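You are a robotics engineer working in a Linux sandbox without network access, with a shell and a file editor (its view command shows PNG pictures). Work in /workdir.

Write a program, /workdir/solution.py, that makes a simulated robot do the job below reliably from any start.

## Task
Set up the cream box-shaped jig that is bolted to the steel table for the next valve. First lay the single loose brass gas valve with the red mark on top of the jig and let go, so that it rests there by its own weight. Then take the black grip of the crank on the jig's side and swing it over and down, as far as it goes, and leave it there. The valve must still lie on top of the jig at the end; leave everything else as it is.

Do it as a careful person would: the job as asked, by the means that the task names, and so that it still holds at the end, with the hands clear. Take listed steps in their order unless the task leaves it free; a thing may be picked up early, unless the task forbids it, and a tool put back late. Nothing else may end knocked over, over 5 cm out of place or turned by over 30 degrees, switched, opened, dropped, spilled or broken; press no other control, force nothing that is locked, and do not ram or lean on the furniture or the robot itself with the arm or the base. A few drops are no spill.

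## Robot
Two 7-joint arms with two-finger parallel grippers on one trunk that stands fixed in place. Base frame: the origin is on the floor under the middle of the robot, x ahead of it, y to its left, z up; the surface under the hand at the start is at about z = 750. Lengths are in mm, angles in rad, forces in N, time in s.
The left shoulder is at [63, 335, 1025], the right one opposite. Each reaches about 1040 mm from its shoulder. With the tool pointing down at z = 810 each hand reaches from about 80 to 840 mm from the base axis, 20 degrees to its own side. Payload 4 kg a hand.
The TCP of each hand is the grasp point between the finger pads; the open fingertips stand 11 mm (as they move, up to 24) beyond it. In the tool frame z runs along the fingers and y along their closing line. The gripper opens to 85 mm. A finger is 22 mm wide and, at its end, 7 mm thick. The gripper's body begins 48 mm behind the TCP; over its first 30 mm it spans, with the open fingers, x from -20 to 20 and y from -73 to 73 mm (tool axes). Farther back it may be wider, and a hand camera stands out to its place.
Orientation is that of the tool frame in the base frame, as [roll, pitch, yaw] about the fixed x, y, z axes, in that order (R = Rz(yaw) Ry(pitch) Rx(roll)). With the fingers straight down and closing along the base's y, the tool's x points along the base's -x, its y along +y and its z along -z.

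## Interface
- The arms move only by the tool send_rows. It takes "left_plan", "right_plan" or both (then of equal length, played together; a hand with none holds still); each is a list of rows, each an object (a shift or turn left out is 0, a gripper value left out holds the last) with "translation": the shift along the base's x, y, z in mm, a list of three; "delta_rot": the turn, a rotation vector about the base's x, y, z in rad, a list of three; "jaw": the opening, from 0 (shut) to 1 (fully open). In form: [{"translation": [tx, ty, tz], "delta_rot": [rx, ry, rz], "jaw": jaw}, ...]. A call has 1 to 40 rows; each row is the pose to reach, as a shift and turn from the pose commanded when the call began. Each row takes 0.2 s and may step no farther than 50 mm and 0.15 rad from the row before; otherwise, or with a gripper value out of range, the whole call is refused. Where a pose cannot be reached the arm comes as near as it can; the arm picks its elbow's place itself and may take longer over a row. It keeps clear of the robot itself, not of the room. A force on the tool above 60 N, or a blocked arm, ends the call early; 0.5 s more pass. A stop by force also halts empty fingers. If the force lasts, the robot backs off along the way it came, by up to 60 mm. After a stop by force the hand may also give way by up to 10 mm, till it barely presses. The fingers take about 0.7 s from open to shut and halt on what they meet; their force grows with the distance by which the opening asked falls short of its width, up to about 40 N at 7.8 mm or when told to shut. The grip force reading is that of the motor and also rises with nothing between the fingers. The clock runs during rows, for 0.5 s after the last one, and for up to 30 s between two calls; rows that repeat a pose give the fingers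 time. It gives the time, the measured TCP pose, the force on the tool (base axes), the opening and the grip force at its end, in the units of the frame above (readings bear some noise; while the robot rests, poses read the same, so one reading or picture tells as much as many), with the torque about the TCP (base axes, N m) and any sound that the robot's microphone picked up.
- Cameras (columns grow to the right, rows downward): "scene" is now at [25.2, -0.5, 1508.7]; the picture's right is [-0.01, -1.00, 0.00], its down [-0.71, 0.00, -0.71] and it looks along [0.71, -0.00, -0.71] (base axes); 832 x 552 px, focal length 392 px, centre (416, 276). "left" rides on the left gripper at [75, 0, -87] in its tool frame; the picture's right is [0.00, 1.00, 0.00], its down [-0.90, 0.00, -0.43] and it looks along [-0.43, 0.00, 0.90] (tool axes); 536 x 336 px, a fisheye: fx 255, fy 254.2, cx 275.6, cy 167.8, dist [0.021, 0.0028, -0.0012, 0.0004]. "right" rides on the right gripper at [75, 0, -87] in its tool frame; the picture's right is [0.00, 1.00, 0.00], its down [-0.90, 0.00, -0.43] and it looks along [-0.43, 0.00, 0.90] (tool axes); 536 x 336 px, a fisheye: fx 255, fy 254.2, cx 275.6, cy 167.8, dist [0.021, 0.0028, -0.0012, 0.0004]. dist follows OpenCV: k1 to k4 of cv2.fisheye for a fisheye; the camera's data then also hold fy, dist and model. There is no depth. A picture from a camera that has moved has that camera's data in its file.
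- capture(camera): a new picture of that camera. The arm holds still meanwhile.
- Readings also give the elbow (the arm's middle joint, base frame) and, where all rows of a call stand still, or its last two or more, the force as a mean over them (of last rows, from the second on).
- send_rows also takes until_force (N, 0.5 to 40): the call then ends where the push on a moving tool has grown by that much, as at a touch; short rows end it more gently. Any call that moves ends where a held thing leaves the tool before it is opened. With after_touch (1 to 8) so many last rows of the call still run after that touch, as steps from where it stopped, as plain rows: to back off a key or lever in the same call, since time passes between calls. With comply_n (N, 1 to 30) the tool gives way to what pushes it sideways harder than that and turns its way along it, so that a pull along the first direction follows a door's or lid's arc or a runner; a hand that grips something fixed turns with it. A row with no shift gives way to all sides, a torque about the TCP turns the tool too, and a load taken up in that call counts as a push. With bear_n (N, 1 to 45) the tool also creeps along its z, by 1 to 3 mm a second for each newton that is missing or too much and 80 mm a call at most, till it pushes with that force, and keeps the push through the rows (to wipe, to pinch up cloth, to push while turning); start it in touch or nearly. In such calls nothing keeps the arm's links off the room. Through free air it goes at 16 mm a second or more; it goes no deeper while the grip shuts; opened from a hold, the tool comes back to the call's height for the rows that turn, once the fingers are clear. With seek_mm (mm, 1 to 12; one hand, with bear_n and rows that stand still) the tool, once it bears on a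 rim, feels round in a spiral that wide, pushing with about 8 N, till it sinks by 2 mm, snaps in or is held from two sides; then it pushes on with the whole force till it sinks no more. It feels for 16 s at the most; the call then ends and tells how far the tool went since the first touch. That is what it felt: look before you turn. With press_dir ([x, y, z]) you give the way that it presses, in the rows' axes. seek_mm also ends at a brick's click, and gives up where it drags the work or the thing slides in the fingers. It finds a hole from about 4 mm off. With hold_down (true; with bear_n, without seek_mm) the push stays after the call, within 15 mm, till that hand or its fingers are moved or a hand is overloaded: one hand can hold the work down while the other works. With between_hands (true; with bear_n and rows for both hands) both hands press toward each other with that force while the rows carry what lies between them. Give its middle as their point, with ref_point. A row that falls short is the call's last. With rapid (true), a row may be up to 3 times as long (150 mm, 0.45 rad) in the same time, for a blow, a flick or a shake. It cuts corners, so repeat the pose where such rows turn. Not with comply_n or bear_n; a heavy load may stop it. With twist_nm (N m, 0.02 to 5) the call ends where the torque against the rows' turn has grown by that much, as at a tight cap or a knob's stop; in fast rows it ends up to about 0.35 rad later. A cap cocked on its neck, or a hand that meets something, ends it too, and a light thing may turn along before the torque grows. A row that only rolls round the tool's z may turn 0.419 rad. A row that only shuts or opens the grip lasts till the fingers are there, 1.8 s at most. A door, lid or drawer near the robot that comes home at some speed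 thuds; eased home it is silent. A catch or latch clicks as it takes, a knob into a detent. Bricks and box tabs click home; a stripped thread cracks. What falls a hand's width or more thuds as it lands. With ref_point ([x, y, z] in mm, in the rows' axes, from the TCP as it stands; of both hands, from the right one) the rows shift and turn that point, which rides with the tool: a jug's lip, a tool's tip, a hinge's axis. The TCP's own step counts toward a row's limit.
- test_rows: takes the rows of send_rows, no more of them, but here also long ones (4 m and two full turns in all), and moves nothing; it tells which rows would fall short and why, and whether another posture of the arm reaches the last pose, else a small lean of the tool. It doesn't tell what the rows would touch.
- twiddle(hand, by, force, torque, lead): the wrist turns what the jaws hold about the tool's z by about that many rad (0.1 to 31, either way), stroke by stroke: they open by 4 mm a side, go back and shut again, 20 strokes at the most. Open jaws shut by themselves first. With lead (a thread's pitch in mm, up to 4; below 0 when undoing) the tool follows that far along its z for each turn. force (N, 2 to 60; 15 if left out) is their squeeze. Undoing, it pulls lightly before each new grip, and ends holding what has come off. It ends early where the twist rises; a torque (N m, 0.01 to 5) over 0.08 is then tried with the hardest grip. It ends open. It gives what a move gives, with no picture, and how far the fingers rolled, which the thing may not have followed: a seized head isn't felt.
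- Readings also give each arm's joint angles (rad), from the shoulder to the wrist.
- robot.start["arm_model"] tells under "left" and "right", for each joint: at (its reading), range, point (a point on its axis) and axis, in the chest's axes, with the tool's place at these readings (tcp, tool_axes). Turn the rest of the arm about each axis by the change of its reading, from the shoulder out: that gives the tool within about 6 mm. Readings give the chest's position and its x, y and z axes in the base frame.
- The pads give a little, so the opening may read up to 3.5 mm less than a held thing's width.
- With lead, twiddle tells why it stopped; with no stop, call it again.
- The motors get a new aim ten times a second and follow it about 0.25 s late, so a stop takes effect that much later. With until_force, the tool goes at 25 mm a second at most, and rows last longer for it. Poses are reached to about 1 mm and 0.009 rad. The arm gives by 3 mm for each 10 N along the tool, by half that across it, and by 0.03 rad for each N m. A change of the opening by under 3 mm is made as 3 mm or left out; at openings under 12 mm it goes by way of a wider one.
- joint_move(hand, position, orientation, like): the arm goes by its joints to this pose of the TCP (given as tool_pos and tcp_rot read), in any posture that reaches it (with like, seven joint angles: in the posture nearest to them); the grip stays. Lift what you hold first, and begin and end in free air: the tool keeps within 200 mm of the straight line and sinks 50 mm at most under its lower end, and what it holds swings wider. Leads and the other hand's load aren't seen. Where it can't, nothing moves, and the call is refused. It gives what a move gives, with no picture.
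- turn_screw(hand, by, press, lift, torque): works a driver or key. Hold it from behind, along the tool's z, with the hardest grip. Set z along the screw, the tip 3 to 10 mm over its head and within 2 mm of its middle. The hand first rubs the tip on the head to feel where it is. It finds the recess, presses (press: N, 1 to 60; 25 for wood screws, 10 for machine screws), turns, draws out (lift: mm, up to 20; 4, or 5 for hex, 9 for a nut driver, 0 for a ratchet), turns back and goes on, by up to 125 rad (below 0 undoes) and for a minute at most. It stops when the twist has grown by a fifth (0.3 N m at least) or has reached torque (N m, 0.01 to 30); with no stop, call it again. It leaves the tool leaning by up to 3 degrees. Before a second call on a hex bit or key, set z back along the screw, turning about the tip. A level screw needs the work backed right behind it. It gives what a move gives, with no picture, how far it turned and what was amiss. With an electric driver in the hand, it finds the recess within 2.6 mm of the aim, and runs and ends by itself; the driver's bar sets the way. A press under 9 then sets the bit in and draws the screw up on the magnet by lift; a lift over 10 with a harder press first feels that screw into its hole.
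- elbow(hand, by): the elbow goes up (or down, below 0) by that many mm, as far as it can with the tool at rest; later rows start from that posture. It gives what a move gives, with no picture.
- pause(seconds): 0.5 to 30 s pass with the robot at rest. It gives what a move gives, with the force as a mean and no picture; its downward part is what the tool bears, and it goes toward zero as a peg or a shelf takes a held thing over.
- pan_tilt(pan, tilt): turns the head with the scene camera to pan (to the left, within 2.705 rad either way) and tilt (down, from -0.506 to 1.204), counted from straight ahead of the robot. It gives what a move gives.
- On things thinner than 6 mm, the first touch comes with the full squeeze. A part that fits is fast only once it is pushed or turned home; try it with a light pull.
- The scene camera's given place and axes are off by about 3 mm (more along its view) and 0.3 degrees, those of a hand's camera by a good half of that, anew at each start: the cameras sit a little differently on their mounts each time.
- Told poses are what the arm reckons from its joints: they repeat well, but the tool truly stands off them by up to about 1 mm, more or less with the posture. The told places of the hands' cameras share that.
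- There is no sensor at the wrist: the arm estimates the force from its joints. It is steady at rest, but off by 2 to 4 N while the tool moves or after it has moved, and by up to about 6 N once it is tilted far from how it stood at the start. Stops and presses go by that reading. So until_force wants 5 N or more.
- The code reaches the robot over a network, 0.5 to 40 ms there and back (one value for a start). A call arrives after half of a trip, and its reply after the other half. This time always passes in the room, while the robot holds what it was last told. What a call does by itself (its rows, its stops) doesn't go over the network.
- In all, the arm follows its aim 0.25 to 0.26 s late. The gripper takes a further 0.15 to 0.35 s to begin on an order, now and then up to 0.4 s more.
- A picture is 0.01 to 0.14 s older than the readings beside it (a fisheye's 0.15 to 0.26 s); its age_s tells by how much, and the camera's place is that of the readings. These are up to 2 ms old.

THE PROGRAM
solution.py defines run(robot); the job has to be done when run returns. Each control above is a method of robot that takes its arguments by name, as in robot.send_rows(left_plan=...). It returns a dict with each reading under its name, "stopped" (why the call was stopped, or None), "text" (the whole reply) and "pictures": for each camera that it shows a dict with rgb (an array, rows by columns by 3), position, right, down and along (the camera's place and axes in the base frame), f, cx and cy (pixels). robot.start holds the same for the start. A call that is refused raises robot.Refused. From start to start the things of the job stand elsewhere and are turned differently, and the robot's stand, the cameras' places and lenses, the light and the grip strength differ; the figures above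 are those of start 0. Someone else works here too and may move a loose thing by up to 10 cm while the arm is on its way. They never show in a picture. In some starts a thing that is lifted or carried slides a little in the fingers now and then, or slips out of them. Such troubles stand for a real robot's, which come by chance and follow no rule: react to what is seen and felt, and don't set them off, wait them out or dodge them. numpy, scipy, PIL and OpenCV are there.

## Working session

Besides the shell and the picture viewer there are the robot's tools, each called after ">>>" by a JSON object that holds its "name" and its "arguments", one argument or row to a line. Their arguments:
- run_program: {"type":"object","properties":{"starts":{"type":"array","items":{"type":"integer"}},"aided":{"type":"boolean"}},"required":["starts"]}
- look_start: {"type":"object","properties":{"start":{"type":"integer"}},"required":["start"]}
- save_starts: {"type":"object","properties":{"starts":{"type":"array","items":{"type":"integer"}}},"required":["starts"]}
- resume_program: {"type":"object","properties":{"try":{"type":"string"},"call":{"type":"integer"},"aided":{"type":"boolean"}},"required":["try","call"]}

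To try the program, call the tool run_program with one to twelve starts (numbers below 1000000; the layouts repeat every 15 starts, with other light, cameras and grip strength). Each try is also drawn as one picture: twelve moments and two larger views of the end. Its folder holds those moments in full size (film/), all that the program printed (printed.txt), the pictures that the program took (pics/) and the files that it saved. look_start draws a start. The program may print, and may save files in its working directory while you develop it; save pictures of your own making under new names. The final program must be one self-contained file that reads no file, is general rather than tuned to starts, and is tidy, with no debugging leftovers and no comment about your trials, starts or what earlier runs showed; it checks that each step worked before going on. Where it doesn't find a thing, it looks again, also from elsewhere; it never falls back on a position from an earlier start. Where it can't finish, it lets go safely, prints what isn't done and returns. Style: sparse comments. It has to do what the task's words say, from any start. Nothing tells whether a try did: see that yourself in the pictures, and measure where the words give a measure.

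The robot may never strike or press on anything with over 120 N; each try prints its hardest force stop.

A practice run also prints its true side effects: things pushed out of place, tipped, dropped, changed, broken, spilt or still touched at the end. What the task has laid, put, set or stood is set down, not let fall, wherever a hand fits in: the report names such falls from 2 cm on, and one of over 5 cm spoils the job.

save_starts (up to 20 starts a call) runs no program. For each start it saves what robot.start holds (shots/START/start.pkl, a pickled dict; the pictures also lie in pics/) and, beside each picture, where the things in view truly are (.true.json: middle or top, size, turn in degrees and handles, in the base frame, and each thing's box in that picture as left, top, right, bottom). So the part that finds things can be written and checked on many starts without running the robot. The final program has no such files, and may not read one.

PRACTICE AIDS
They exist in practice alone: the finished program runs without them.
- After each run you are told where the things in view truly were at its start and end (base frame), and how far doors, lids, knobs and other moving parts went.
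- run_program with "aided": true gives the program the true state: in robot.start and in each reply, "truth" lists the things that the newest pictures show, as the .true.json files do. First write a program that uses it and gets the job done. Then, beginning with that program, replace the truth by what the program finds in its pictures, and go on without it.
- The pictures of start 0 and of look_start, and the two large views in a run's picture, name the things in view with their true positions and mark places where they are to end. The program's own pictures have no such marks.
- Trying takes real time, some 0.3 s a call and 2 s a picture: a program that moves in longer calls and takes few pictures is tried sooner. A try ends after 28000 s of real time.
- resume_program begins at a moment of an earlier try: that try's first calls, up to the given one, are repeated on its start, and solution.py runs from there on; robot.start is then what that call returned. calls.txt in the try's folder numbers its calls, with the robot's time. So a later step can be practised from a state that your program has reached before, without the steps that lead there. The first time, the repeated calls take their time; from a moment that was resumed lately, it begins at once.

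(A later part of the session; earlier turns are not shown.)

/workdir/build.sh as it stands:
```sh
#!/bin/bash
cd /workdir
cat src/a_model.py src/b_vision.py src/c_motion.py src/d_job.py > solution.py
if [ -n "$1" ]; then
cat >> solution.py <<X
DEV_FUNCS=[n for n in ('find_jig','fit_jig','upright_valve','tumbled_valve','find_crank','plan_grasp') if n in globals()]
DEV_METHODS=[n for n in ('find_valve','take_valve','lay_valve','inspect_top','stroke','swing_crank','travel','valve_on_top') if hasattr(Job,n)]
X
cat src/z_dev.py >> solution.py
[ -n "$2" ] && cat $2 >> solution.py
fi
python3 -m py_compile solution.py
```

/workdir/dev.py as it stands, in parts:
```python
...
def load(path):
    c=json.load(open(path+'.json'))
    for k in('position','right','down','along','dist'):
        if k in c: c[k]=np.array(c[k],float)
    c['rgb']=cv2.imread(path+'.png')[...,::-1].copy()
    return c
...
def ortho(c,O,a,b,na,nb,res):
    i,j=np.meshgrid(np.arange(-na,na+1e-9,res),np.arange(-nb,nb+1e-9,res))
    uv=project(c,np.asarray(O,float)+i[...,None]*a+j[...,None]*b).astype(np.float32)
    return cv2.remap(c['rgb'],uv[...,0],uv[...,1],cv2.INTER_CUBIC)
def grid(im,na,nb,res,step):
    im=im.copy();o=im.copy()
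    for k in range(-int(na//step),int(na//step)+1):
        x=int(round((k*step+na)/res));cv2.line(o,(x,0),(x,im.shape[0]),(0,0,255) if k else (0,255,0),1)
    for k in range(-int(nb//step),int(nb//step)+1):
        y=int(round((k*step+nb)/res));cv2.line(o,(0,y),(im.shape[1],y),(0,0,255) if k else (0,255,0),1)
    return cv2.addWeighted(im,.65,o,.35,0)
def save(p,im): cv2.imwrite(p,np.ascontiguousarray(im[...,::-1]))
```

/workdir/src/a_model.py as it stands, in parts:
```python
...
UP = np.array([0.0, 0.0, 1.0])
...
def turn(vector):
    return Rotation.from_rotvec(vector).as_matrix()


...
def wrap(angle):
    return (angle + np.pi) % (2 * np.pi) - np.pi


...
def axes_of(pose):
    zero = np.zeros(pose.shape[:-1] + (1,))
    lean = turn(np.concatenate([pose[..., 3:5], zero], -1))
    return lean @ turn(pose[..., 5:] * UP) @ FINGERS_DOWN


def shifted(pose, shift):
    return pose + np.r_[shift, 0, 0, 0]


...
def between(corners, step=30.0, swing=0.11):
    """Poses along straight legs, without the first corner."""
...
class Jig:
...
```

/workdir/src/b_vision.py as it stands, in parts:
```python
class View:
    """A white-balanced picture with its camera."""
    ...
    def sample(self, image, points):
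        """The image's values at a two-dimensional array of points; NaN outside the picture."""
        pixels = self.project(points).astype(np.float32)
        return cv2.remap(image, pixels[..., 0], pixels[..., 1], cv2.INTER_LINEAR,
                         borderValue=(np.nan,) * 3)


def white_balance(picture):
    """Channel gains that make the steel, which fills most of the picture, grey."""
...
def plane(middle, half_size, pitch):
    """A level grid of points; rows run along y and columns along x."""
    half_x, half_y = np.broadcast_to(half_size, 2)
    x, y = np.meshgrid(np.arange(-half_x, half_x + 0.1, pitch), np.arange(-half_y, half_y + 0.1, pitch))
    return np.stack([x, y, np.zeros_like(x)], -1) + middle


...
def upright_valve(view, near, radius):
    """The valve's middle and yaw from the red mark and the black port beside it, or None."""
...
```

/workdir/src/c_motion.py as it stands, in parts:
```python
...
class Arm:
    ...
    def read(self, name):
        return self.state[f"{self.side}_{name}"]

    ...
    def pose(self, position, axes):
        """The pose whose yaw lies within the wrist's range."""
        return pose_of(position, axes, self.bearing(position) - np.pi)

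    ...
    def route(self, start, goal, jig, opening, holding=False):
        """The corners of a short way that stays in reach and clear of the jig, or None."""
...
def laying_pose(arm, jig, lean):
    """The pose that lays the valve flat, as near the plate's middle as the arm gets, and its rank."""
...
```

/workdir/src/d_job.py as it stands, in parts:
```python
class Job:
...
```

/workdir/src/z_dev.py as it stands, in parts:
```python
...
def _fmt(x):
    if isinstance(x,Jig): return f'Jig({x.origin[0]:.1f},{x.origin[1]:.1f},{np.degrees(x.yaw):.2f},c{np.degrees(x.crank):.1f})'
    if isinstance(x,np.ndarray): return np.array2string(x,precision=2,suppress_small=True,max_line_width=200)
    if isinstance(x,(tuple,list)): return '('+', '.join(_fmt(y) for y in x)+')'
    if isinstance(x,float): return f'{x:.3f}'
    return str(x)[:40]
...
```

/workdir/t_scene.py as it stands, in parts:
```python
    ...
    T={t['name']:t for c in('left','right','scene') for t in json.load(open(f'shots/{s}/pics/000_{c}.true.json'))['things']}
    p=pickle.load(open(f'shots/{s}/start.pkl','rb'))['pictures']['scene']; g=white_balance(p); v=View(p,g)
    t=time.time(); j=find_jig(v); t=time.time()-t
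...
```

```bash
cd /workdir && grep -v "^  >" runs/008_start5/log.txt | cut -c1-200 | head -70; echo; grep -v "^  >" runs/008_start12/log.txt | cut -c1-170 | head -32
```

```text
1 2.5 send_ 9 [198.9, 199.7, 1219.3] F [0.7, -1.6, -0.5] w 85.1 0.0 q [-0.1, -0.3, -0.5, 1.5, -0.2, 1.9, 2.8]  V[495.0, -225.0, 763.0] -83.0 t0 C-0.0
2 7.8 send_ 23 [360.0, -625.9, 1104.5] F [-1.3, 1.4, -1.0] w 85.1 0.1 q [-0.7, 0.3, 0.1, 1.4, -0.0, 1.5, 1.6]  V[495.0, -225.0, 763.0] -83.0 t0 C-0.0
5 capture scene  V[495.0, -225.0, 763.0] -83.0 t0 C-0.0
6 14.4 joint 0 [360.3, -625.4, 1104.9] F [-0.6, 0.2, -2.5] w 85.1 0.1 q [-1.5, 0.6, -1.3, 1.3, 0.5, 1.7, 1.1]  V[495.0, -225.0, 763.0] -83.0 t0 C-0.0
8 capture scene  V[495.0, -225.0, 763.0] -83.0 t0 C-0.0
9 19.5 send_ 13 [444.0, -257.4, 892.8] F [-0.2, -1.0, -1.0] w 85.1 0.0 q [0.1, 0.2, -0.1, 2.4, 0.7, 0.0, -0.7]  V[495.0, -225.0, 763.0] -83.0 t0 C-0.0
11 capture right  V[495.0, -225.0, 763.0] -83.0 t0 C-0.0
12 25.3 send_ 20 [494.6, -262.5, 829.0] F [-1.7, -1.5, 0.2] w 44.5 0.0 q [-0.9, 1.2, -1.4, 1.8, 0.8, 1.0, 1.1]  V[495.0, -225.0, 763.0] -84.0 t0 C-0.0
14 capture right  V[433.0, -284.0, 763.0] -81.0 t0 C-0.0
15 27.4 send_ 3 [497.9, -250.9, 807.2] F [-1.2, -1.9, 0.2] w 44.5 0.1 q [-0.8, 1.2, -1.3, 1.8, 0.8, 1.0, 1.1]  V[433.0, -284.0, 763.0] -81.0 t0 C-0.0
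16 29.6 send_ 8 [495.6, -233.3, 777.6] F [-1.8, -2.8, 1.3] w 44.5 0.0 q [-0.8, 1.3, -1.3, 1.8, 0.9, 0.9, 1.0]  V[433.0, -284.0, 763.0] -81.0 t0 C-0.0
18 capture right  V[433.0, -284.0, 763.0] -81.0 t0 C-0.0
19 31.9 send_ 1 [495.8, -233.6, 778.0] F [-1.6, -2.8, 1.1] w 0.0 23.7 q [-0.8, 1.3, -1.3, 1.8, 0.9, 0.9, 1.0]  V[433.0, -284.0, 763.0] -81.0 t0 C-0.0
21 34.8 send_ 7 [499.4, -263.4, 829.9] F [0.2, 0.8, -1.5] w 0.0 23.9 q [-0.9, 1.2, -1.4, 1.7, 0.8, 1.0, 1.1]  V[433.0, -284.0, 763.0] -81.0 t0 C-0.0
22 38.9 send_ 17 [521.3, -252.5, 859.8] F [-0.8, -0.7, -1.1] w 0.0 23.5 q [-0.3, 0.5, -0.4, 2.2, 0.8, -0.0, -0.3]  V[433.0, -284.0, 763.0] -81.0 t0 C-0.0
23 41.9 send_ 11 [521.5, -252.8, 830.8] F [1.4, 0.9, -0.9] w 0.0 23.5 q [1.5, 1.2, 1.1, 2.3, -0.4, -0.3, 0.1]  V[433.0, -284.0, 763.0] -81.0 t0 C-0.0
24 43.4 send_ 1 [521.5, -252.8, 830.0] F [0.7, 0.8, -0.4] w 70.1 0.0 q [1.5, 1.3, 1.1, 2.3, -0.4, -0.3, 0.1]  V[433.0, -284.0, 763.0] -81.0 t0 C-0.0
27 47.1 send_ 3 [474.7, -227.4, 857.7] F [1.0, -0.9, -2.8] w 70.1 0.0 q [1.7, 1.2, 1.2, 2.4, -0.4, -0.1, 0.2]  V[433.0, -284.0, 763.0] -81.0 t0 C-0.0
28 50.4 send_ 11 [521.6, -253.0, 910.7] F [-1.1, -0.4, -1.4] w 70.1 0.1 q [-0.4, 0.4, -0.6, 2.2, 0.1, 0.2, 0.3]  V[433.0, -284.0, 763.0] -81.0 t0 C-0.0
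29 53.5 send_ 13 [360.2, -625.3, 1105.0] F [-1.9, 0.7, -2.5] w 70.1 0.1 q [-1.3, 0.3, -0.7, 1.4, 0.2, 1.5, 1.4]  V[433.0, -284.0, 763.0] -81.0 t0 C-0.0
30 capture scene  V[433.0, -284.0, 763.0] -81.0 t0 C-0.0
31 56.8 send_ 11 [434.9, -286.7, 942.6] F [-1.0, 0.7, 0.2] w 84.8 0.0 q [-0.7, 0.1, -0.8, 2.3, 0.3, 0.3, -0.2]  V[433.0, -284.0, 763.0] -81.0 t0 C-0.0
33 capture right  V[433.0, -284.0, 763.0] -81.0 t0 C-0.0
34 62.6 send_ 21 [415.6, -247.7, 830.0] F [-0.9, 0.5, -0.3] w 43.5 0.0 q [0.6, 0.6, -0.0, 2.0, 0.6, 0.9, -2.5]  V[433.0, -284.0, 763.0] -81.0 t0 C-0.0
36 capture right  V[433.0, -284.0, 763.0] -81.0 t0 C-0.0
37 64.8 send_ 3 [428.9, -259.2, 807.7] F [-1.7, 0.8, 0.0] w 43.5 0.1 q [0.6, 0.7, 0.0, 2.0, 0.6, 0.8, -2.5]  V[433.0, -284.0, 763.0] -81.0 t0 C-0.0
38 66.9 send_ 8 [431.4, -276.4, 777.2] F [0.2, 0.3, -0.6] w 43.5 0.1 q [0.6, 0.7, 0.1, 2.0, 0.7, 0.7, -2.5]  V[433.0, -284.0, 763.0] -81.0 t0 C-0.0
40 capture right  V[433.0, -284.0, 763.0] -81.0 t0 C-0.0
41 69.7 send_ 1 [431.5, -276.3, 777.5] F [0.0, 0.5, -0.3] w 24.0 30.7 q [0.6, 0.7, 0.1, 2.0, 0.7, 0.7, -2.5]  V[433.0, -284.0, 763.0] -81.0 t0 C-0.0
43 72.7 send_ 7 [426.7, -246.3, 829.7] F [0.0, -1.0, -2.1] w 24.0 30.2 q [0.6, 0.6, -0.0, 1.9, 0.6, 0.9, -2.5]  V[428.0, -254.0, 815.0] -81.0 t0 C-0.0
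44 75.0 send_ 15 [488.9, -250.6, 849.3] F [-0.3, -0.2, 0.0] w 0.0 16.3 q [0.4, 0.5, -0.1, 2.1, 0.9, 0.6, -2.0]  V[419.0, -225.0, 763.0] -43.0 t0 C-0.0 stopped in row 10 (right hand): the held thing le
45 78.1 send_ 11 [521.6, -253.1, 830.9] F [-0.9, -2.2, -0.4] w 0.0 16.2 q [-0.0, 1.0, 0.5, 2.5, 1.0, -1.5, -1.3]  V[419.0, -225.0, 763.0] -43.0 t0 C-0.0
46 79.8 send_ 1 [521.7, -253.3, 830.6] F [-0.7, -2.6, -0.6] w 70.1 0.1 q [-0.0, 1.0, 0.5, 2.5, 1.0, -1.5, -1.3]  V[419.0, -225.0, 763.0] -43.0 t0 C-0.0
49 84.4 send_ 3 [478.9, -285.6, 859.3] F [-0.4, 0.2, -3.0] w 70.1 0.1 q [-1.1, 1.0, -0.7, 2.5, 0.8, -0.7, -0.6]  V[419.0, -225.0, 763.0] -43.0 t0 C-0.0
50 90.7 send_ 11 [521.9, -252.5, 910.4] F [-1.4, 0.9, -2.0] w 70.1 0.1 q [-0.5, 0.8, -1.3, 2.1, -1.7, -1.1, 1.2]  V[419.0, -225.0, 763.0] -43.0 t0 C-0.0
51 93.8 send_ 15 [395.3, -542.7, 1062.0] F [-0.2, 0.2, -0.2] w 70.1 0.1 q [-1.3, 1.2, -2.2, 1.7, -2.0, -2.0, 3.1]  V[419.0, -225.0, 763.0] -43.0 t0 C-0.0 right hand out of reach, approached as far as 
53 95.8 send_ 4 [394.6, -542.5, 1062.2] F [0.8, 0.8, -0.7] w 70.1 0.1 q [-1.3, 1.1, -2.2, 1.7, -2.0, -2.1, 3.1]  V[419.0, -225.0, 763.0] -43.0 t0 C-0.0 right hand out of reach, approached as far as th
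55 97.9 send_ 5 [393.7, -542.5, 1062.2] F [0.8, 0.5, -0.4] w 70.1 0.0 q [-1.3, 1.1, -2.2, 1.7, -2.0, -2.1, 3.1]  V[419.0, -225.0, 763.0] -43.0 t0 C-0.0 right hand out of reach, approached as far as th
57 99.8 send_ 4 [392.5, -543.4, 1062.3] F [0.5, 0.5, -0.6] w 70.1 0.0 q [-1.3, 1.1, -2.2, 1.7, -2.0, -2.1, 3.1]  V[419.0, -225.0, 763.0] -43.0 t0 C-0.0 right hand out of reach, approached as far as th
59 capture scene  V[419.0, -225.0, 763.0] -43.0 t0 C-0.0
60 103.9 send_ 11 [365.9, -202.0, 893.1] F [-1.4, -2.3, -1.4] w 84.8 0.0 q [-0.6, 0.9, -1.7, 2.3, -2.0, -1.2, 1.9]  V[419.0, -225.0, 763.0] -43.0 t0 C-0.0
62 capture right  V[419.0, -225.0, 763.0] -43.0 t0 C-0.0
63 108.5 send_ 15 [397.6, -204.4, 829.1] F [-0.3, -0.1, -0.2] w 44.8 0.0 q [0.1, 0.8, -1.0, 2.2, -1.8, -1.2, 0.4]  V[419.0, -225.0, 763.0] -43.0 t0 C-0.0
65 capture right  V[419.0, -225.0, 763.0] -43.0 t0 C-0.0
66 110.5 send_ 2 [400.4, -206.8, 807.3] F [-1.3, -1.0, -0.4] w 44.8 0.0 q [0.1, 0.9, -1.0, 2.2, -1.7, -1.2, 0.3]  V[419.0, -225.0, 763.0] -43.0 t0 C-0.0
67 112.6 send_ 8 [413.1, -219.1, 777.5] F [-0.2, 0.6, -0.6] w 44.8 0.1 q [0.1, 0.9, -0.9, 2.3, -1.6, -1.2, 0.3]  V[419.0, -225.0, 763.0] -43.0 t0 C-0.0
69 capture right  V[419.0, -225.0, 763.0] -43.0 t0 C-0.0
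70 115.2 send_ 1 [413.0, -219.0, 777.4] F [-0.3, 0.8, -0.6] w 24.0 30.3 q [0.1, 0.9, -0.9, 2.3, -1.6, -1.2, 0.3]  V[418.0, -225.0, 763.0] -43.0 t0 C-0.0
72 118.1 send_ 7 [391.1, -197.9, 829.5] F [1.3, -0.9, -1.4] w 24.0 31.1 q [0.1, 0.8, -1.0, 2.2, -1.8, -1.2, 0.3]  V[397.0, -204.0, 815.0] -43.0 t0 C-0.0
73 119.9 send_ 7 [519.2, -251.2, 858.6] F [-1.9, -0.7, -0.4] w 0.0 24.9 q [-0.2, 0.8, -1.0, 2.1, -1.7, -1.1, 0.9]  V[436.0, -204.0, 765.0] -20.0 t106 C-0.0 stopped in row 7 (right hand): the held thin
74 122.8 send_ 11 [521.9, -252.3, 837.8] F [-1.1, -0.5, -2.4] w 0.0 25.1 q [-0.8, 1.5, -1.5, 2.5, -0.7, -1.4, 0.5]  V[438.0, -198.0, 762.0] -24.0 t90 C-0.0 right hand out of reach, approached as far a
76 124.7 send_ 3 [522.7, -252.0, 837.2] F [-2.7, -1.2, -1.4] w 0.0 25.1 q [-0.8, 1.5, -1.5, 2.5, -0.6, -1.4, 0.5]  V[438.0, -198.0, 762.0] -24.0 t90 C-0.0 right hand out of reach, approached as far as
78 127.4 send_ 1 [523.6, -252.4, 837.2] F [-1.6, -1.6, -1.9] w 70.7 0.1 q [-0.8, 1.5, -1.5, 2.5, -0.6, -1.4, 0.5]  V[438.0, -198.0, 762.0] -24.0 t90 C-0.0
81 130.7 send_ 3 [523.6, -253.4, 838.1] F [-0.9, -1.2, -2.4] w 70.7 0.2 q [-0.8, 1.5, -1.5, 2.5, -0.7, -1.4, 0.5]  V[438.0, -198.0, 762.0] -24.0 t90 C-0.0 right hand out of reach, approached as far as
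83 132.6 send_ 3 [523.7, -253.4, 838.0] F [-0.4, -0.8, -2.3] w 70.7 0.0 q [-0.8, 1.5, -1.5, 2.5, -0.6, -1.4, 0.5]  V[438.0, -198.0, 762.0] -24.0 t90 C-0.0 right hand out of reach, approached as far as
85 137.0 send_ 9 [521.1, -252.8, 909.4] F [0.5, -0.3, -1.6] w 70.7 0.0 q [-0.4, 1.0, -1.5, 2.0, -1.6, -1.6, 1.0]  V[438.0, -198.0, 762.0] -24.0 t90 C-0.0
86 141.0 send_ 17 [393.4, -548.4, 1063.8] F [0.6, 0.5, -1.7] w 70.7 0.0 q [-1.3, 1.1, -2.2, 1.6, -2.0, -2.0, 3.1]  V[438.0, -198.0, 762.0] -24.0 t90 C-0.0 right hand out of reach, approached as far as
88 143.0 send_ 4 [392.4, -548.5, 1064.9] F [0.5, 0.4, -1.1] w 70.7 0.0 q [-1.3, 1.1, -2.2, 1.6, -2.0, -2.0, 3.1]  V[438.0, -198.0, 762.0] -24.0 t90 C-0.0 right hand out of reach, approached as far as 
90 145.1 send_ 5 [391.4, -548.2, 1064.8] F [0.5, 0.0, -0.7] w 70.7 0.0 q [-1.3, 1.1, -2.2, 1.6, -2.0, -2.0, 3.1]  V[438.0, -198.0, 762.0] -24.0 t90 C-0.0 right hand out of reach, approached as far as 
92 147.0 send_ 4 [390.5, -548.3, 1064.7] F [0.7, 0.0, -0.8] w 70.7 0.1 q [-1.3, 1.1, -2.2, 1.6, -2.0, -2.0, 3.1]  V[438.0, -198.0, 762.0] -24.0 t90 C-0.0 right hand out of reach, approached as far as 
94 capture scene  V[438.0, -198.0, 762.0] -24.0 t90 C-0.0
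95 151.2 send_ 11 [423.9, -209.0, 892.6] F [-2.8, -0.6, -1.8] w 85.1 0.0 q [-0.7, 1.0, -1.7, 2.4, -1.5, -1.2, 1.6]  V[438.0, -198.0, 762.0] -24.0 t90 C-0.0
97 capture right  V[438.0, -198.0, 762.0] -24.0 t90 C-0.0
98 155.0 send_ 11 [401.8, -186.4, 829.9] F [-0.7, -0.2, 0.3] w 44.5 0.0 q [-0.0, 1.0, -1.3, 2.3, -1.6, -1.5, 0.5]  V[438.0, -198.0, 762.0] -24.0 t90 C-0.0
100 capture right  V[438.0, -198.0, 762.0] -24.0 t90 C-0.0
101 157.1 send_ 3 [413.4, -187.3, 807.5] F [-1.8, 0.3, 0.0] w 44.5 0.1 q [-0.0, 1.0, -1.2, 2.3, -1.5, -1.5, 0.5]  V[438.0, -198.0, 762.0] -24.0 t90 C-0.0
102 159.2 send_ 8 [430.2, -194.9, 776.7] F [-1.0, 1.2, -0.2] w 44.5 0.0 q [-0.0, 1.1, -1.2, 2.3, -1.4, -1.4, 0.5]  V[438.0, -198.0, 762.0] -24.0 t90 C-0.0
104 capture right  V[438.0, -198.0, 762.0] -24.0 t90 C-0.0
105 162.1 send_ 1 [430.1, -194.5, 777.7] F [-0.6, 0.9, 0.0] w 25.9 30.7 q [-0.0, 1.1, -1.2, 2.3, -1.4, -1.4, 0.5]  V[437.0, -199.0, 762.0] -24.0 t90 C-0.0
107 165.0 send_ 7 [402.3, -182.2, 829.7] F [0.0, -1.7, -3.6] w 25.9 30.9 q [-0.0, 1.0, -1.3, 2.3, -1.6, -1.5, 0.5]  V[410.0, -186.0, 814.0] -24.0 t90 C-0.0

1 2.1 send_ 7 [200.8, 200.1, 1219.7] F [0.4, -0.5, -1.4] w 85.1 0.0 q [0.4, -0.3, -0.2, 1.5, -0.1, 1.9, 2.5]  V[489.0, -197.0, 763.0] 157.0 t0 C-0.0
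2 7.2 send_ 23 [362.7, -624.7, 1104.8] F [1.0, 2.0, 1.3] w 85.1 0.1 q [-0.2, 0.3, 0.7, 1.4, -0.2, 1.5, 1.8]  V[489.0, -197.0, 763.0] 157.0 t0 C-0.0
5 capture scene  V[489.0, -197.0, 763.0] 157.0 t0 C-0.0
6 15.7 joint 0 [362.5, -624.3, 1104.7] F [-0.1, -0.9, -1.0] w 85.1 0.0 q [-1.5, 0.5, -1.3, 1.3, 0.5, 1.6, 1.1]  V[489.0, -197.0, 763.0] 157.0 t0 C-0.0
8 capture scene  V[489.0, -197.0, 763.0] 157.0 t0 C-0.0
9 20.9 send_ 14 [436.8, -190.4, 893.0] F [-0.7, -1.4, -0.8] w 85.1 0.0 q [0.2, 0.2, -0.1, 2.4, 0.7, 0.0, -0.6]  V[489.0, -197.0, 763.0] 157.0 t0 C-0.0
11 capture right  V[489.0, -197.0, 763.0] 157.0 t0 C-0.0
12 24.7 send_ 11 [453.2, -172.6, 830.0] F [-0.7, -0.1, 2.9] w 44.5 0.1 q [1.2, 0.6, 0.7, 2.2, 0.4, 0.2, -1.4]  V[489.0, -197.0, 763.0] 157.0 t0 C-0.0
14 capture right  V[489.0, -197.0, 763.0] 157.0 t0 C-0.0
15 26.9 send_ 3 [465.0, -187.2, 807.7] F [0.0, 0.9, 3.5] w 44.5 0.0 q [1.2, 0.7, 0.7, 2.3, 0.4, 0.1, -1.4]  V[489.0, -197.0, 763.0] 157.0 t0 C-0.0
16 29.1 send_ 8 [481.5, -193.6, 777.7] F [-0.7, -0.8, 1.1] w 44.5 0.0 q [1.1, 0.8, 0.7, 2.2, 0.4, -0.0, -1.4]  V[489.0, -197.0, 763.0] 157.0 t0 C-0.0
18 capture right  V[489.0, -197.0, 763.0] 157.0 t0 C-0.0
19 31.5 send_ 1 [481.4, -193.6, 778.1] F [-0.6, -0.8, 1.6] w 24.0 38.1 q [1.1, 0.8, 0.7, 2.2, 0.4, -0.0, -1.4]  V[489.0, -196.0, 763.0] 157.0 t0 C-0.0
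21 34.3 send_ 6 [453.8, -182.2, 829.7] F [1.4, -2.7, -2.2] w 0.0 30.5 q [1.2, 0.6, 0.7, 2.3, 0.4, 0.1, -1.4]  V[462.0, -169.0, 763.0] 165.0 t0 C-0.0 stopped in row 6 (rig
22 37.1 send_ 11 [469.7, -145.3, 860.6] F [-0.5, -2.6, -1.1] w 0.0 29.9 q [0.8, 0.4, 0.4, 2.3, 0.8, -0.1, -0.9]  V[462.0, -169.0, 763.0] 165.0 t0 C-0.0
23 39.8 send_ 11 [469.5, -145.2, 829.5] F [2.2, -1.6, 0.3] w 0.0 30.1 q [1.7, 1.2, 1.0, 2.1, 0.5, 0.4, -0.9]  V[462.0, -169.0, 763.0] 165.0 t0 C-0.0
24 41.3 send_ 1 [469.5, -145.4, 829.7] F [2.2, -1.7, 0.2] w 70.4 0.2 q [1.7, 1.2, 1.0, 2.1, 0.5, 0.4, -0.9]  V[462.0, -169.0, 763.0] 165.0 t0 C-0.0
27 46.2 send_ 3 [426.5, -114.1, 858.4] F [1.6, -2.8, -2.0] w 70.4 0.1 q [1.6, 0.9, 0.6, 2.0, 0.8, 0.8, -1.3]  V[462.0, -169.0, 763.0] 165.0 t0 C-0.0
28 49.2 send_ 11 [470.3, -145.3, 911.2] F [1.1, -0.5, -1.6] w 70.4 0.1 q [0.5, 0.3, 0.0, 2.2, 0.6, 0.1, -0.7]  V[462.0, -169.0, 763.0] 165.0 t0 C-0.0
29 53.2 send_ 15 [362.4, -624.9, 1104.2] F [-0.8, 1.7, 1.0] w 70.4 0.1 q [-1.0, 0.3, -0.3, 1.4, 0.1, 1.5, 1.5]  V[462.0, -169.0, 763.0] 165.0 t0 C-0.0
30 capture scene  V[462.0, -169.0, 763.0] 165.0 t0 C-0.0
31 56.7 send_ 14 [451.6, -214.1, 893.2] F [1.6, -0.2, -1.5] w 85.1 0.0 q [0.2, 0.2, -0.1, 2.4, 0.1, 0.0, -0.1]  V[462.0, -169.0, 763.0] 165.0 t0 C-0.0
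33 capture right  V[462.0, -169.0, 763.0] 165.0 t0 C-0.0
34 60.1 send_ 8 [416.6, -156.7, 829.6] F [1.4, 0.7, 2.7] w 44.5 0.1 q [1.4, 0.6, 0.9, 2.4, -0.4, 0.0, -0.6]  V[462.0, -169.0, 763.0] 165.0 t0 C-0.0
36 capture right  V[462.0, -169.0, 763.0] 165.0 t0 C-0.0
37 62.2 send_ 3 [436.8, -162.0, 807.7] F [-0.2, -0.8, 1.3] w 44.5 0.0 q [1.3, 0.7, 0.7, 2.3, -0.4, -0.0, -0.6]  V[462.0, -169.0, 763.0] 165.0 t0 C-0.0
38 64.5 send_ 8 [454.3, -166.9, 777.4] F [0.5, -0.9, -0.4] w 44.5 0.1 q [1.1, 0.7, 0.6, 2.3, -0.4, -0.1, -0.6]  V[462.0, -169.0, 763.0] 165.0 t0 C-0.0
40 capture right  V[462.0, -169.0, 763.0] 165.0 t0 C-0.0
41 66.9 send_ 1 [454.2, -166.6, 777.7] F [0.6, -1.1, -0.4] w 24.0 37.9 q [1.1, 0.7, 0.6, 2.3, -0.4, -0.1, -0.6]  V[462.0, -168.0, 763.0] 166.0 t0 C-0.0
43 69.7 send_ 6 [424.2, -159.5, 829.7] F [-0.8, -1.3, -1.5] w 24.0 38.0 q [1.4, 0.6, 0.8, 2.3, -0.4, 0.0, -0.6]  V[432.0, -161.0, 815.0] 166.0 t0 C-0.0
44 72.4 send_ 11 [469.3, -145.3, 860.7] F [0.0, -0.5, -2.0] w 24.0 37.5 q [0.3, 0.4, -0.1, 2.3, 0.2, -0.1, -0.1]  V[476.0, -141.0, 846.0] -150.0 t0 C-0.0
45 76.9 send_ 11 [469.9, -145.3, 829.5] F [2.2, -3.6, -1.5] w 24.0 37.2 q [1.5, 1.0, 0.6, 2.2, -1.7, -0.6, 1.4]  V[484.0, -153.0, 820.0] -147.0 t57 C-0.0
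```

```bash
cd /workdir && cut -c1-110 runs/007_start12/calls.txt | head -32
cat > /tmp/t1.py <<'E'

import time
def rows_for(arm,poses):
    back=axes_of(arm.aim).T
    return [{"translation": (pose[:3] - arm.aim[:3]).tolist(),"delta_rot": Rotation.from_matrix(axes_of(pose) @ back).as_rotvec().tolist()} for pose in poses]
def _t(self):
    arm=self.arm; self.jig=Jig(650.3,269.7,np.radians(19.71))
    laying,_=laying_pose(arm,self.jig,0.524)
    way=arm.route(arm.aim,shifted(laying,55*UP),self.jig,24,True)
    print('Not',_fmt(arm.aim),_fmt(way))
    for poses in (between([arm.aim,*way],100,0.4),way,way[:1]):
        t=time.time()
        r=self.robot.test_rows(right_plan=rows_for(arm,poses))
        print('Not',len(poses),time.time()-t,list(r.keys()))
        for k,v in r.items():
            if k not in('pictures','truth'): print('   ',k,repr(v)[:900])
Job.run=_t
E
./build.sh dev /tmp/t1.py
```

```text
1 2.1 s send_rows
2 7.2 s send_rows
3 8.5 s pan_tilt
4 9.6 s pause
5 9.6 s capture
6 13.1 s send_rows
7 14.2 s pause
8 14.2 s capture
9 17.1 s send_rows
10 18.1 s pause
11 18.1 s capture
12 19.1 s send_rows
13 20.1 s pause
14 20.2 s capture
15 21.4 s send_rows
16 23.5 s send_rows
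17 24.6 s pause
18 24.6 s capture
19 25.9 s send_rows
20 27.0 s pause
21 29.1 s send_rows
22 34.8 s send_rows
23 36.6 s send_rows
24 37.8 s pause
25 38.5 s send_rows
26 39.8 s pause
27 45.2 s send_rows
28 46.3 s pause
29 46.3 s capture
30 47.1 s send_rows
31 48.2 s pause
32 48.2 s capture
```

>>> {"name": "resume_program", "arguments": {
  "try": "007_start12",
  "call": 21,
  "aided": true
}}

```text
start 12: the program ran to its end; ended at 29 s after 3 calls; force stops 0; side effects: red valve is still touched; picture: runs/009_start12/film.png
truly, at the start (base frame, mm): red-dot gas valve middle [489.0, -197.0, 763.0], turned 157.0 degrees; bolted assembly jig middle [656.0, 270.0, 858.0], turned 0.0 degrees; assembly jig crank middle [715.0, 152.0, 912.0], turned to -0.0 degrees (shut 0.0, open 100.0); table fan blades middle [410.0, 670.0, 1089.0], turned to -0.0 degrees (shut 0.0, open 360.0); table fan middle [410.0, 683.0, 1015.0], turned 0.0 degrees; air screwdriver middle [494.0, 14.0, 766.0], turned 15.0 degrees
truly, at the end (base frame, mm): red-dot gas valve middle [412.0, -170.0, 815.0], turned 160.0 degrees; bolted assembly jig middle [656.0, 270.0, 858.0], turned 0.0 degrees; assembly jig crank middle [715.0, 152.0, 912.0], turned to -0.0 degrees (shut 0.0, open 100.0); air screwdriver middle [494.0, 14.0, 766.0], turned 15.0 degrees; saddle screw middle [630.0, -126.0, 753.0], turned -42.0 degrees; saddle screw middle [642.0, -54.0, 753.0], turned -45.0 degrees; saddle screw middle [692.0, -128.0, 753.0], turned 63.0 degrees; saddle screw middle [685.0, -61.0, 753.0], turned 144.0 degrees; saddle screw middle [721.0, -128.0, 753.0], turned 175.0 degrees; saddle screw middle [723.0, -55.0, 753.0], turned 22.0 degrees; saddle screw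 middle [771.0, -66.0, 753.0], turned 58.0 degrees; saddle screw middle [785.0, -127.0, 753.0], turned 1.0 degrees; saddle screw middle [825.0, -125.0, 753.0], turned -156.0 degrees; saddle screw middle [829.0, -73.0, 753.0], turned 0.0 degrees
truly, parts that move: assembly jig crank turns from 0 (shut) to 100 (open) degrees: -0 at the start, -0 to -0 on the way, -0 at the end; table fan blades turns from 0 (shut) to 360 (open) degrees: -0 at the start, -0 to -0 on the way, -0 at the end
Not [ 396.9  -165.4   829.6    -0.19   -0.49   -3.5 ] ([ 396.9  -165.4   829.6    -0.19   -0.49   -3.5 ], [ 396.9  -165.4  1037.53    0.38   -0.36   -
Not 11 0.7118523120880127 ['stopped', 'text', 'every row is in reach', 'truth', 'pictures']
Not 3 0.6787197589874268 ['stopped', 'text', 'every row is in reach', 'truth', 'pictures']
Not 1 0.16559958457946777 ['stopped', 'text', 'every row is in reach', 'truth', 'pictures']
```

```bash
cd /workdir && cat runs/009_start12/log.txt
```

```text
Not [ 396.9  -165.4   829.6    -0.19   -0.49   -3.5 ] ([ 396.9  -165.4   829.6    -0.19   -0.49   -3.5 ], [ 396.9  -165.4  1037.53    0.38   -0.36   -2.32], [ 611.61  251.77 1037.53    0.38   -0.36   -2.32])
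Not 11 0.7118523120880127 ['stopped', 'text', 'every row is in reach', 'truth', 'pictures']
    stopped None
    text 'every row is in reach'
    every row is in reach ''
Not 3 0.6787197589874268 ['stopped', 'text', 'every row is in reach', 'truth', 'pictures']
    stopped None
    text 'every row is in reach'
    every row is in reach ''
Not 1 0.16559958457946777 ['stopped', 'text', 'every row is in reach', 'truth', 'pictures']
    stopped None
    text 'every row is in reach'
    every row is in reach ''
```

```bash
cd /workdir && cat > /tmp/t1.py <<'E'

import time
def rows_for(arm,poses):
    back=axes_of(arm.aim).T
    return [{"translation": (pose[:3] - arm.aim[:3]).tolist(),"delta_rot": Rotation.from_matrix(axes_of(pose) @ back).as_rotvec().tolist()} for pose in poses]
def _t(self):
    arm=self.arm; self.jig=Jig(650.3,269.7,np.radians(19.71))
    laying,_=laying_pose(arm,self.jig,0.524)
    way=arm.route(arm.aim,shifted(laying,55*UP),self.jig,24,True)
    P=between([arm.aim,*way],24)
    r=self.robot.test_rows(right_plan=rows_for(arm,P))
    print(len(P),r['text'])
    r=self.robot.send_rows(right_plan=rows_for(arm,P))
    print(r['text'])
Job.run=_t
E
./build.sh dev /tmp/t1.py
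```

```text
(no output)
```

>>> {"name": "resume_program", "arguments": {
  "try": "007_start12",
  "call": 21
}}

```text
start 12: the program ran to its end; ended at 41 s after 2 calls; force stops 0; side effects: red valve is still touched; picture: runs/010_start12/film.png
truly, at the start (base frame, mm): red-dot gas valve middle [489.0, -197.0, 763.0], turned 157.0 degrees; bolted assembly jig middle [656.0, 270.0, 858.0], turned 0.0 degrees; assembly jig crank middle [715.0, 152.0, 912.0], turned to -0.0 degrees (shut 0.0, open 100.0); table fan blades middle [410.0, 670.0, 1089.0], turned to -0.0 degrees (shut 0.0, open 360.0); table fan middle [410.0, 683.0, 1015.0], turned 0.0 degrees; air screwdriver middle [494.0, 14.0, 766.0], turned 15.0 degrees
truly, at the end (base frame, mm): red-dot gas valve middle [622.0, 264.0, 1023.0], turned -133.0 degrees; bolted assembly jig middle [656.0, 270.0, 858.0], turned 0.0 degrees; assembly jig crank middle [715.0, 152.0, 912.0], turned to -0.0 degrees (shut 0.0, open 100.0); air screwdriver middle [494.0, 14.0, 766.0], turned 15.0 degrees
truly, parts that move: assembly jig crank turns from 0 (shut) to 100 (open) degrees: -0 at the start, -0 to -0 on the way, -0 at the end; table fan blades turns from 0 (shut) to 360 (open) degrees: -0 at the start, -0 to -0 on the way, -0 at the end
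```

```bash
cd /workdir && cat runs/010_start12/log.txt | cut -c1-600
```

```text
37 every row is in reach
2 40.6 send_ 37 [611.7, 252.3, 1038.0] F [1.7, -1.6, -1.7] w 24.0 38.1 q [1.0, 0.9, 0.6, 0.6, -0.6, 1.2, 0.2] 
time_s: 40.6
left_tool_pos: [200.9, 200.6, 1219.7]
left_tcp_rot: [3.142, 0.0, -3.141]
left_force: [-0.7, -0.1, -1.4]
left_torque: [0.13, -0.26, 0.03]
left_gripper_width: 85.1
left_finger_force: 0.0
left_joint angles: [0.372, -0.264, -0.22, 1.508, -0.059, 1.89, 2.538]
left_elbow: [-41.0, 375.0, 1431.0]
right_tool_pos: [611.7, 252.3, 1038.0]
right_tcp_rot: [-3.14, -0.524, 0.813]
right_force: [1.7, -1.6, -1.7]
right_torque: [0.34, 0.14, 0.3]
right_gripper_width: 24.0
right_finger_force: 38.1
right_joint angles: [0.963, 0.939, 0.595, 0.588, -0.565, 1.178, 0.182]
right_elbow: [260.0, -53.0, 1271.0]
right joints allow a turn about the tool's z of: [3.316, -2.967]
chest position: [-0.2, 0.0, 1024.8]
chest axes: [[1.0, 0.0, 0.0], [0.0, 1.0, 0.0], [0.0, 0.0, 1.0]]
head pan, tilt: [0.002, 0.85]
```

```bash
cd /workdir && cat > /tmp/v.py <<'E'
import pickle,cv2,numpy as np,sys,glob
sys.path.insert(0,'/workdir')
from dev import *
ims=[]
for f in sorted(glob.glob('runs/008_*/cap*.pkl')):
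    d=pickle.load(open(f,'rb'))
    v=d['truth'].get('red-dot gas valve')
    if not v or (v['tilt']<20 and v['centre'][2]<900) or v['centre'][2]<700: continue
    p=d['pic']
    im=ortho(p,v['centre'],np.array([1.,0,0]),np.array([0,-1.,0]),60,60,0.5)
    im=np.ascontiguousarray(im);cv2.putText(im,f[9:-4].replace('start','').replace('cap','')+f" t{v['tilt']}",(2,14),0,.5,(255,0,0),1)
    ims.append(im)
print(len(ims))
while len(ims)%6: ims.append(ims[0]*0)
save('/tmp/v.png',np.vstack([np.hstack(ims[i:i+6]) for i in range(0,len(ims),6)]))
E
python3 /tmp/v.py
```

```text
26
```

View /tmp/v.png

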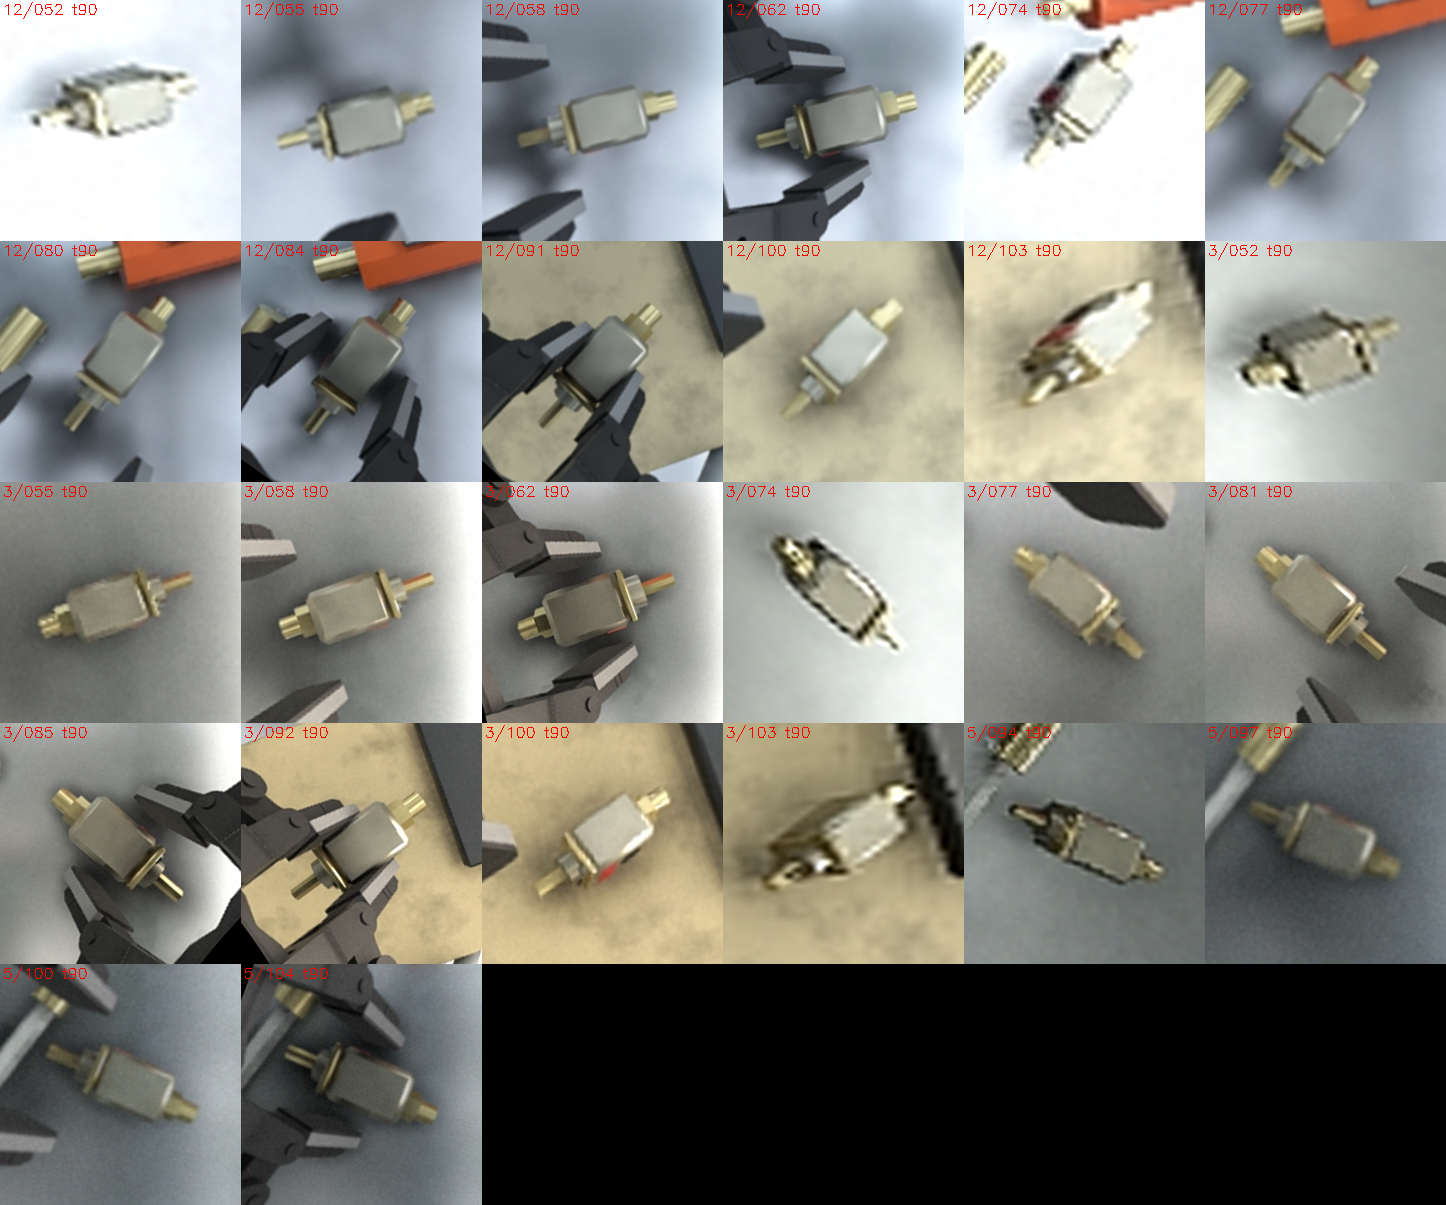

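```bash
cd /workdir && cat > /tmp/v.py <<'E'
import pickle,cv2,numpy as np,sys,glob,os
sys.path.insert(0,'/workdir')
from dev import save,grid
exec(open('src/a_model.py').read()+open('src/b_vision.py').read())
acc={0:[],1:[]};offs=[]
for run in sorted(glob.glob('runs/00[678]_*')):
    s=int(run.split('start')[1]); st=pickle.load(open(f'shots/{s}/start.pkl','rb')); g=white_balance(st['pictures']['right'])
    for f in sorted(glob.glob(run+'/cap*.pkl')):
        d=pickle.load(open(f,'rb')); v=d['truth'].get('red-dot gas valve')
        if d['cam']!='right' or not v or v['tilt']>2 or v['centre'][2] not in(763,968): continue
        V=View(d['pic'],g); c=np.array(v['centre'],float); dist=np.linalg.norm(V.position-c)
        if not 150<dist<330: continue
        r=upright_valve(V,c,30)
        if r is None: continue
        offs.append(np.r_[(c-r[0])@turn(UP*r[1])[:,:2],np.degrees(wrap(np.radians(v['yaw'])-r[1]))])
        G=r[0]+plane([0,0,0],(60,35),0.25)@turn(UP*r[1]).T
        acc[int(c[2]>900)].append(V.sample(V.rgb,G))
print(np.median(offs,0),np.std(offs,0),len(acc[0]),len(acc[1]))
rows=[]
for k in(0,1):
    a=np.array(acc[k]); m=np.nanmedian(a,0)
    Y=np.nanmedian((np.minimum(a[...,0],a[...,1])-a[...,2])/(a.mean(-1)+20),0)
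    print(k,np.round(Y[140,::16],2))
    rows.append(np.hstack([grid(np.clip(m,0,255).astype(np.uint8),60,35,.25,10),grid(np.repeat(np.clip(Y*500+40,0,255).astype(np.uint8)[...,None],3,2),60,35,.25,10)]))
save('/tmp/v.png',np.vstack(rows))
E
python3 /tmp/v.py 2>&1 | grep -v -i warn
```

```text
[-4.14384957 -0.7342266  -0.10578539] [ 1.59051982  1.87823692 14.31181444] 47 21
0 [-0.01 -0.01 -0.01 -0.01  0.1   0.24  0.24  0.24  0.15  0.09  0.2   0.11
  0.01  0.01  0.07  0.06  0.01  0.01  0.08  0.08  0.19  0.25  0.24  0.25
  0.15 -0.01 -0.02 -0.02 -0.02 -0.02 -0.02]
1 [0.18 0.19 0.19 0.2  0.18 0.19 0.2  0.19 0.11 0.14 0.09 0.01 0.02 0.05
 0.05 0.03 0.07 0.06 0.07 0.14 0.25 0.25 0.24 0.23 0.23 0.21 0.2  0.2
 0.19 0.19 0.19]
```

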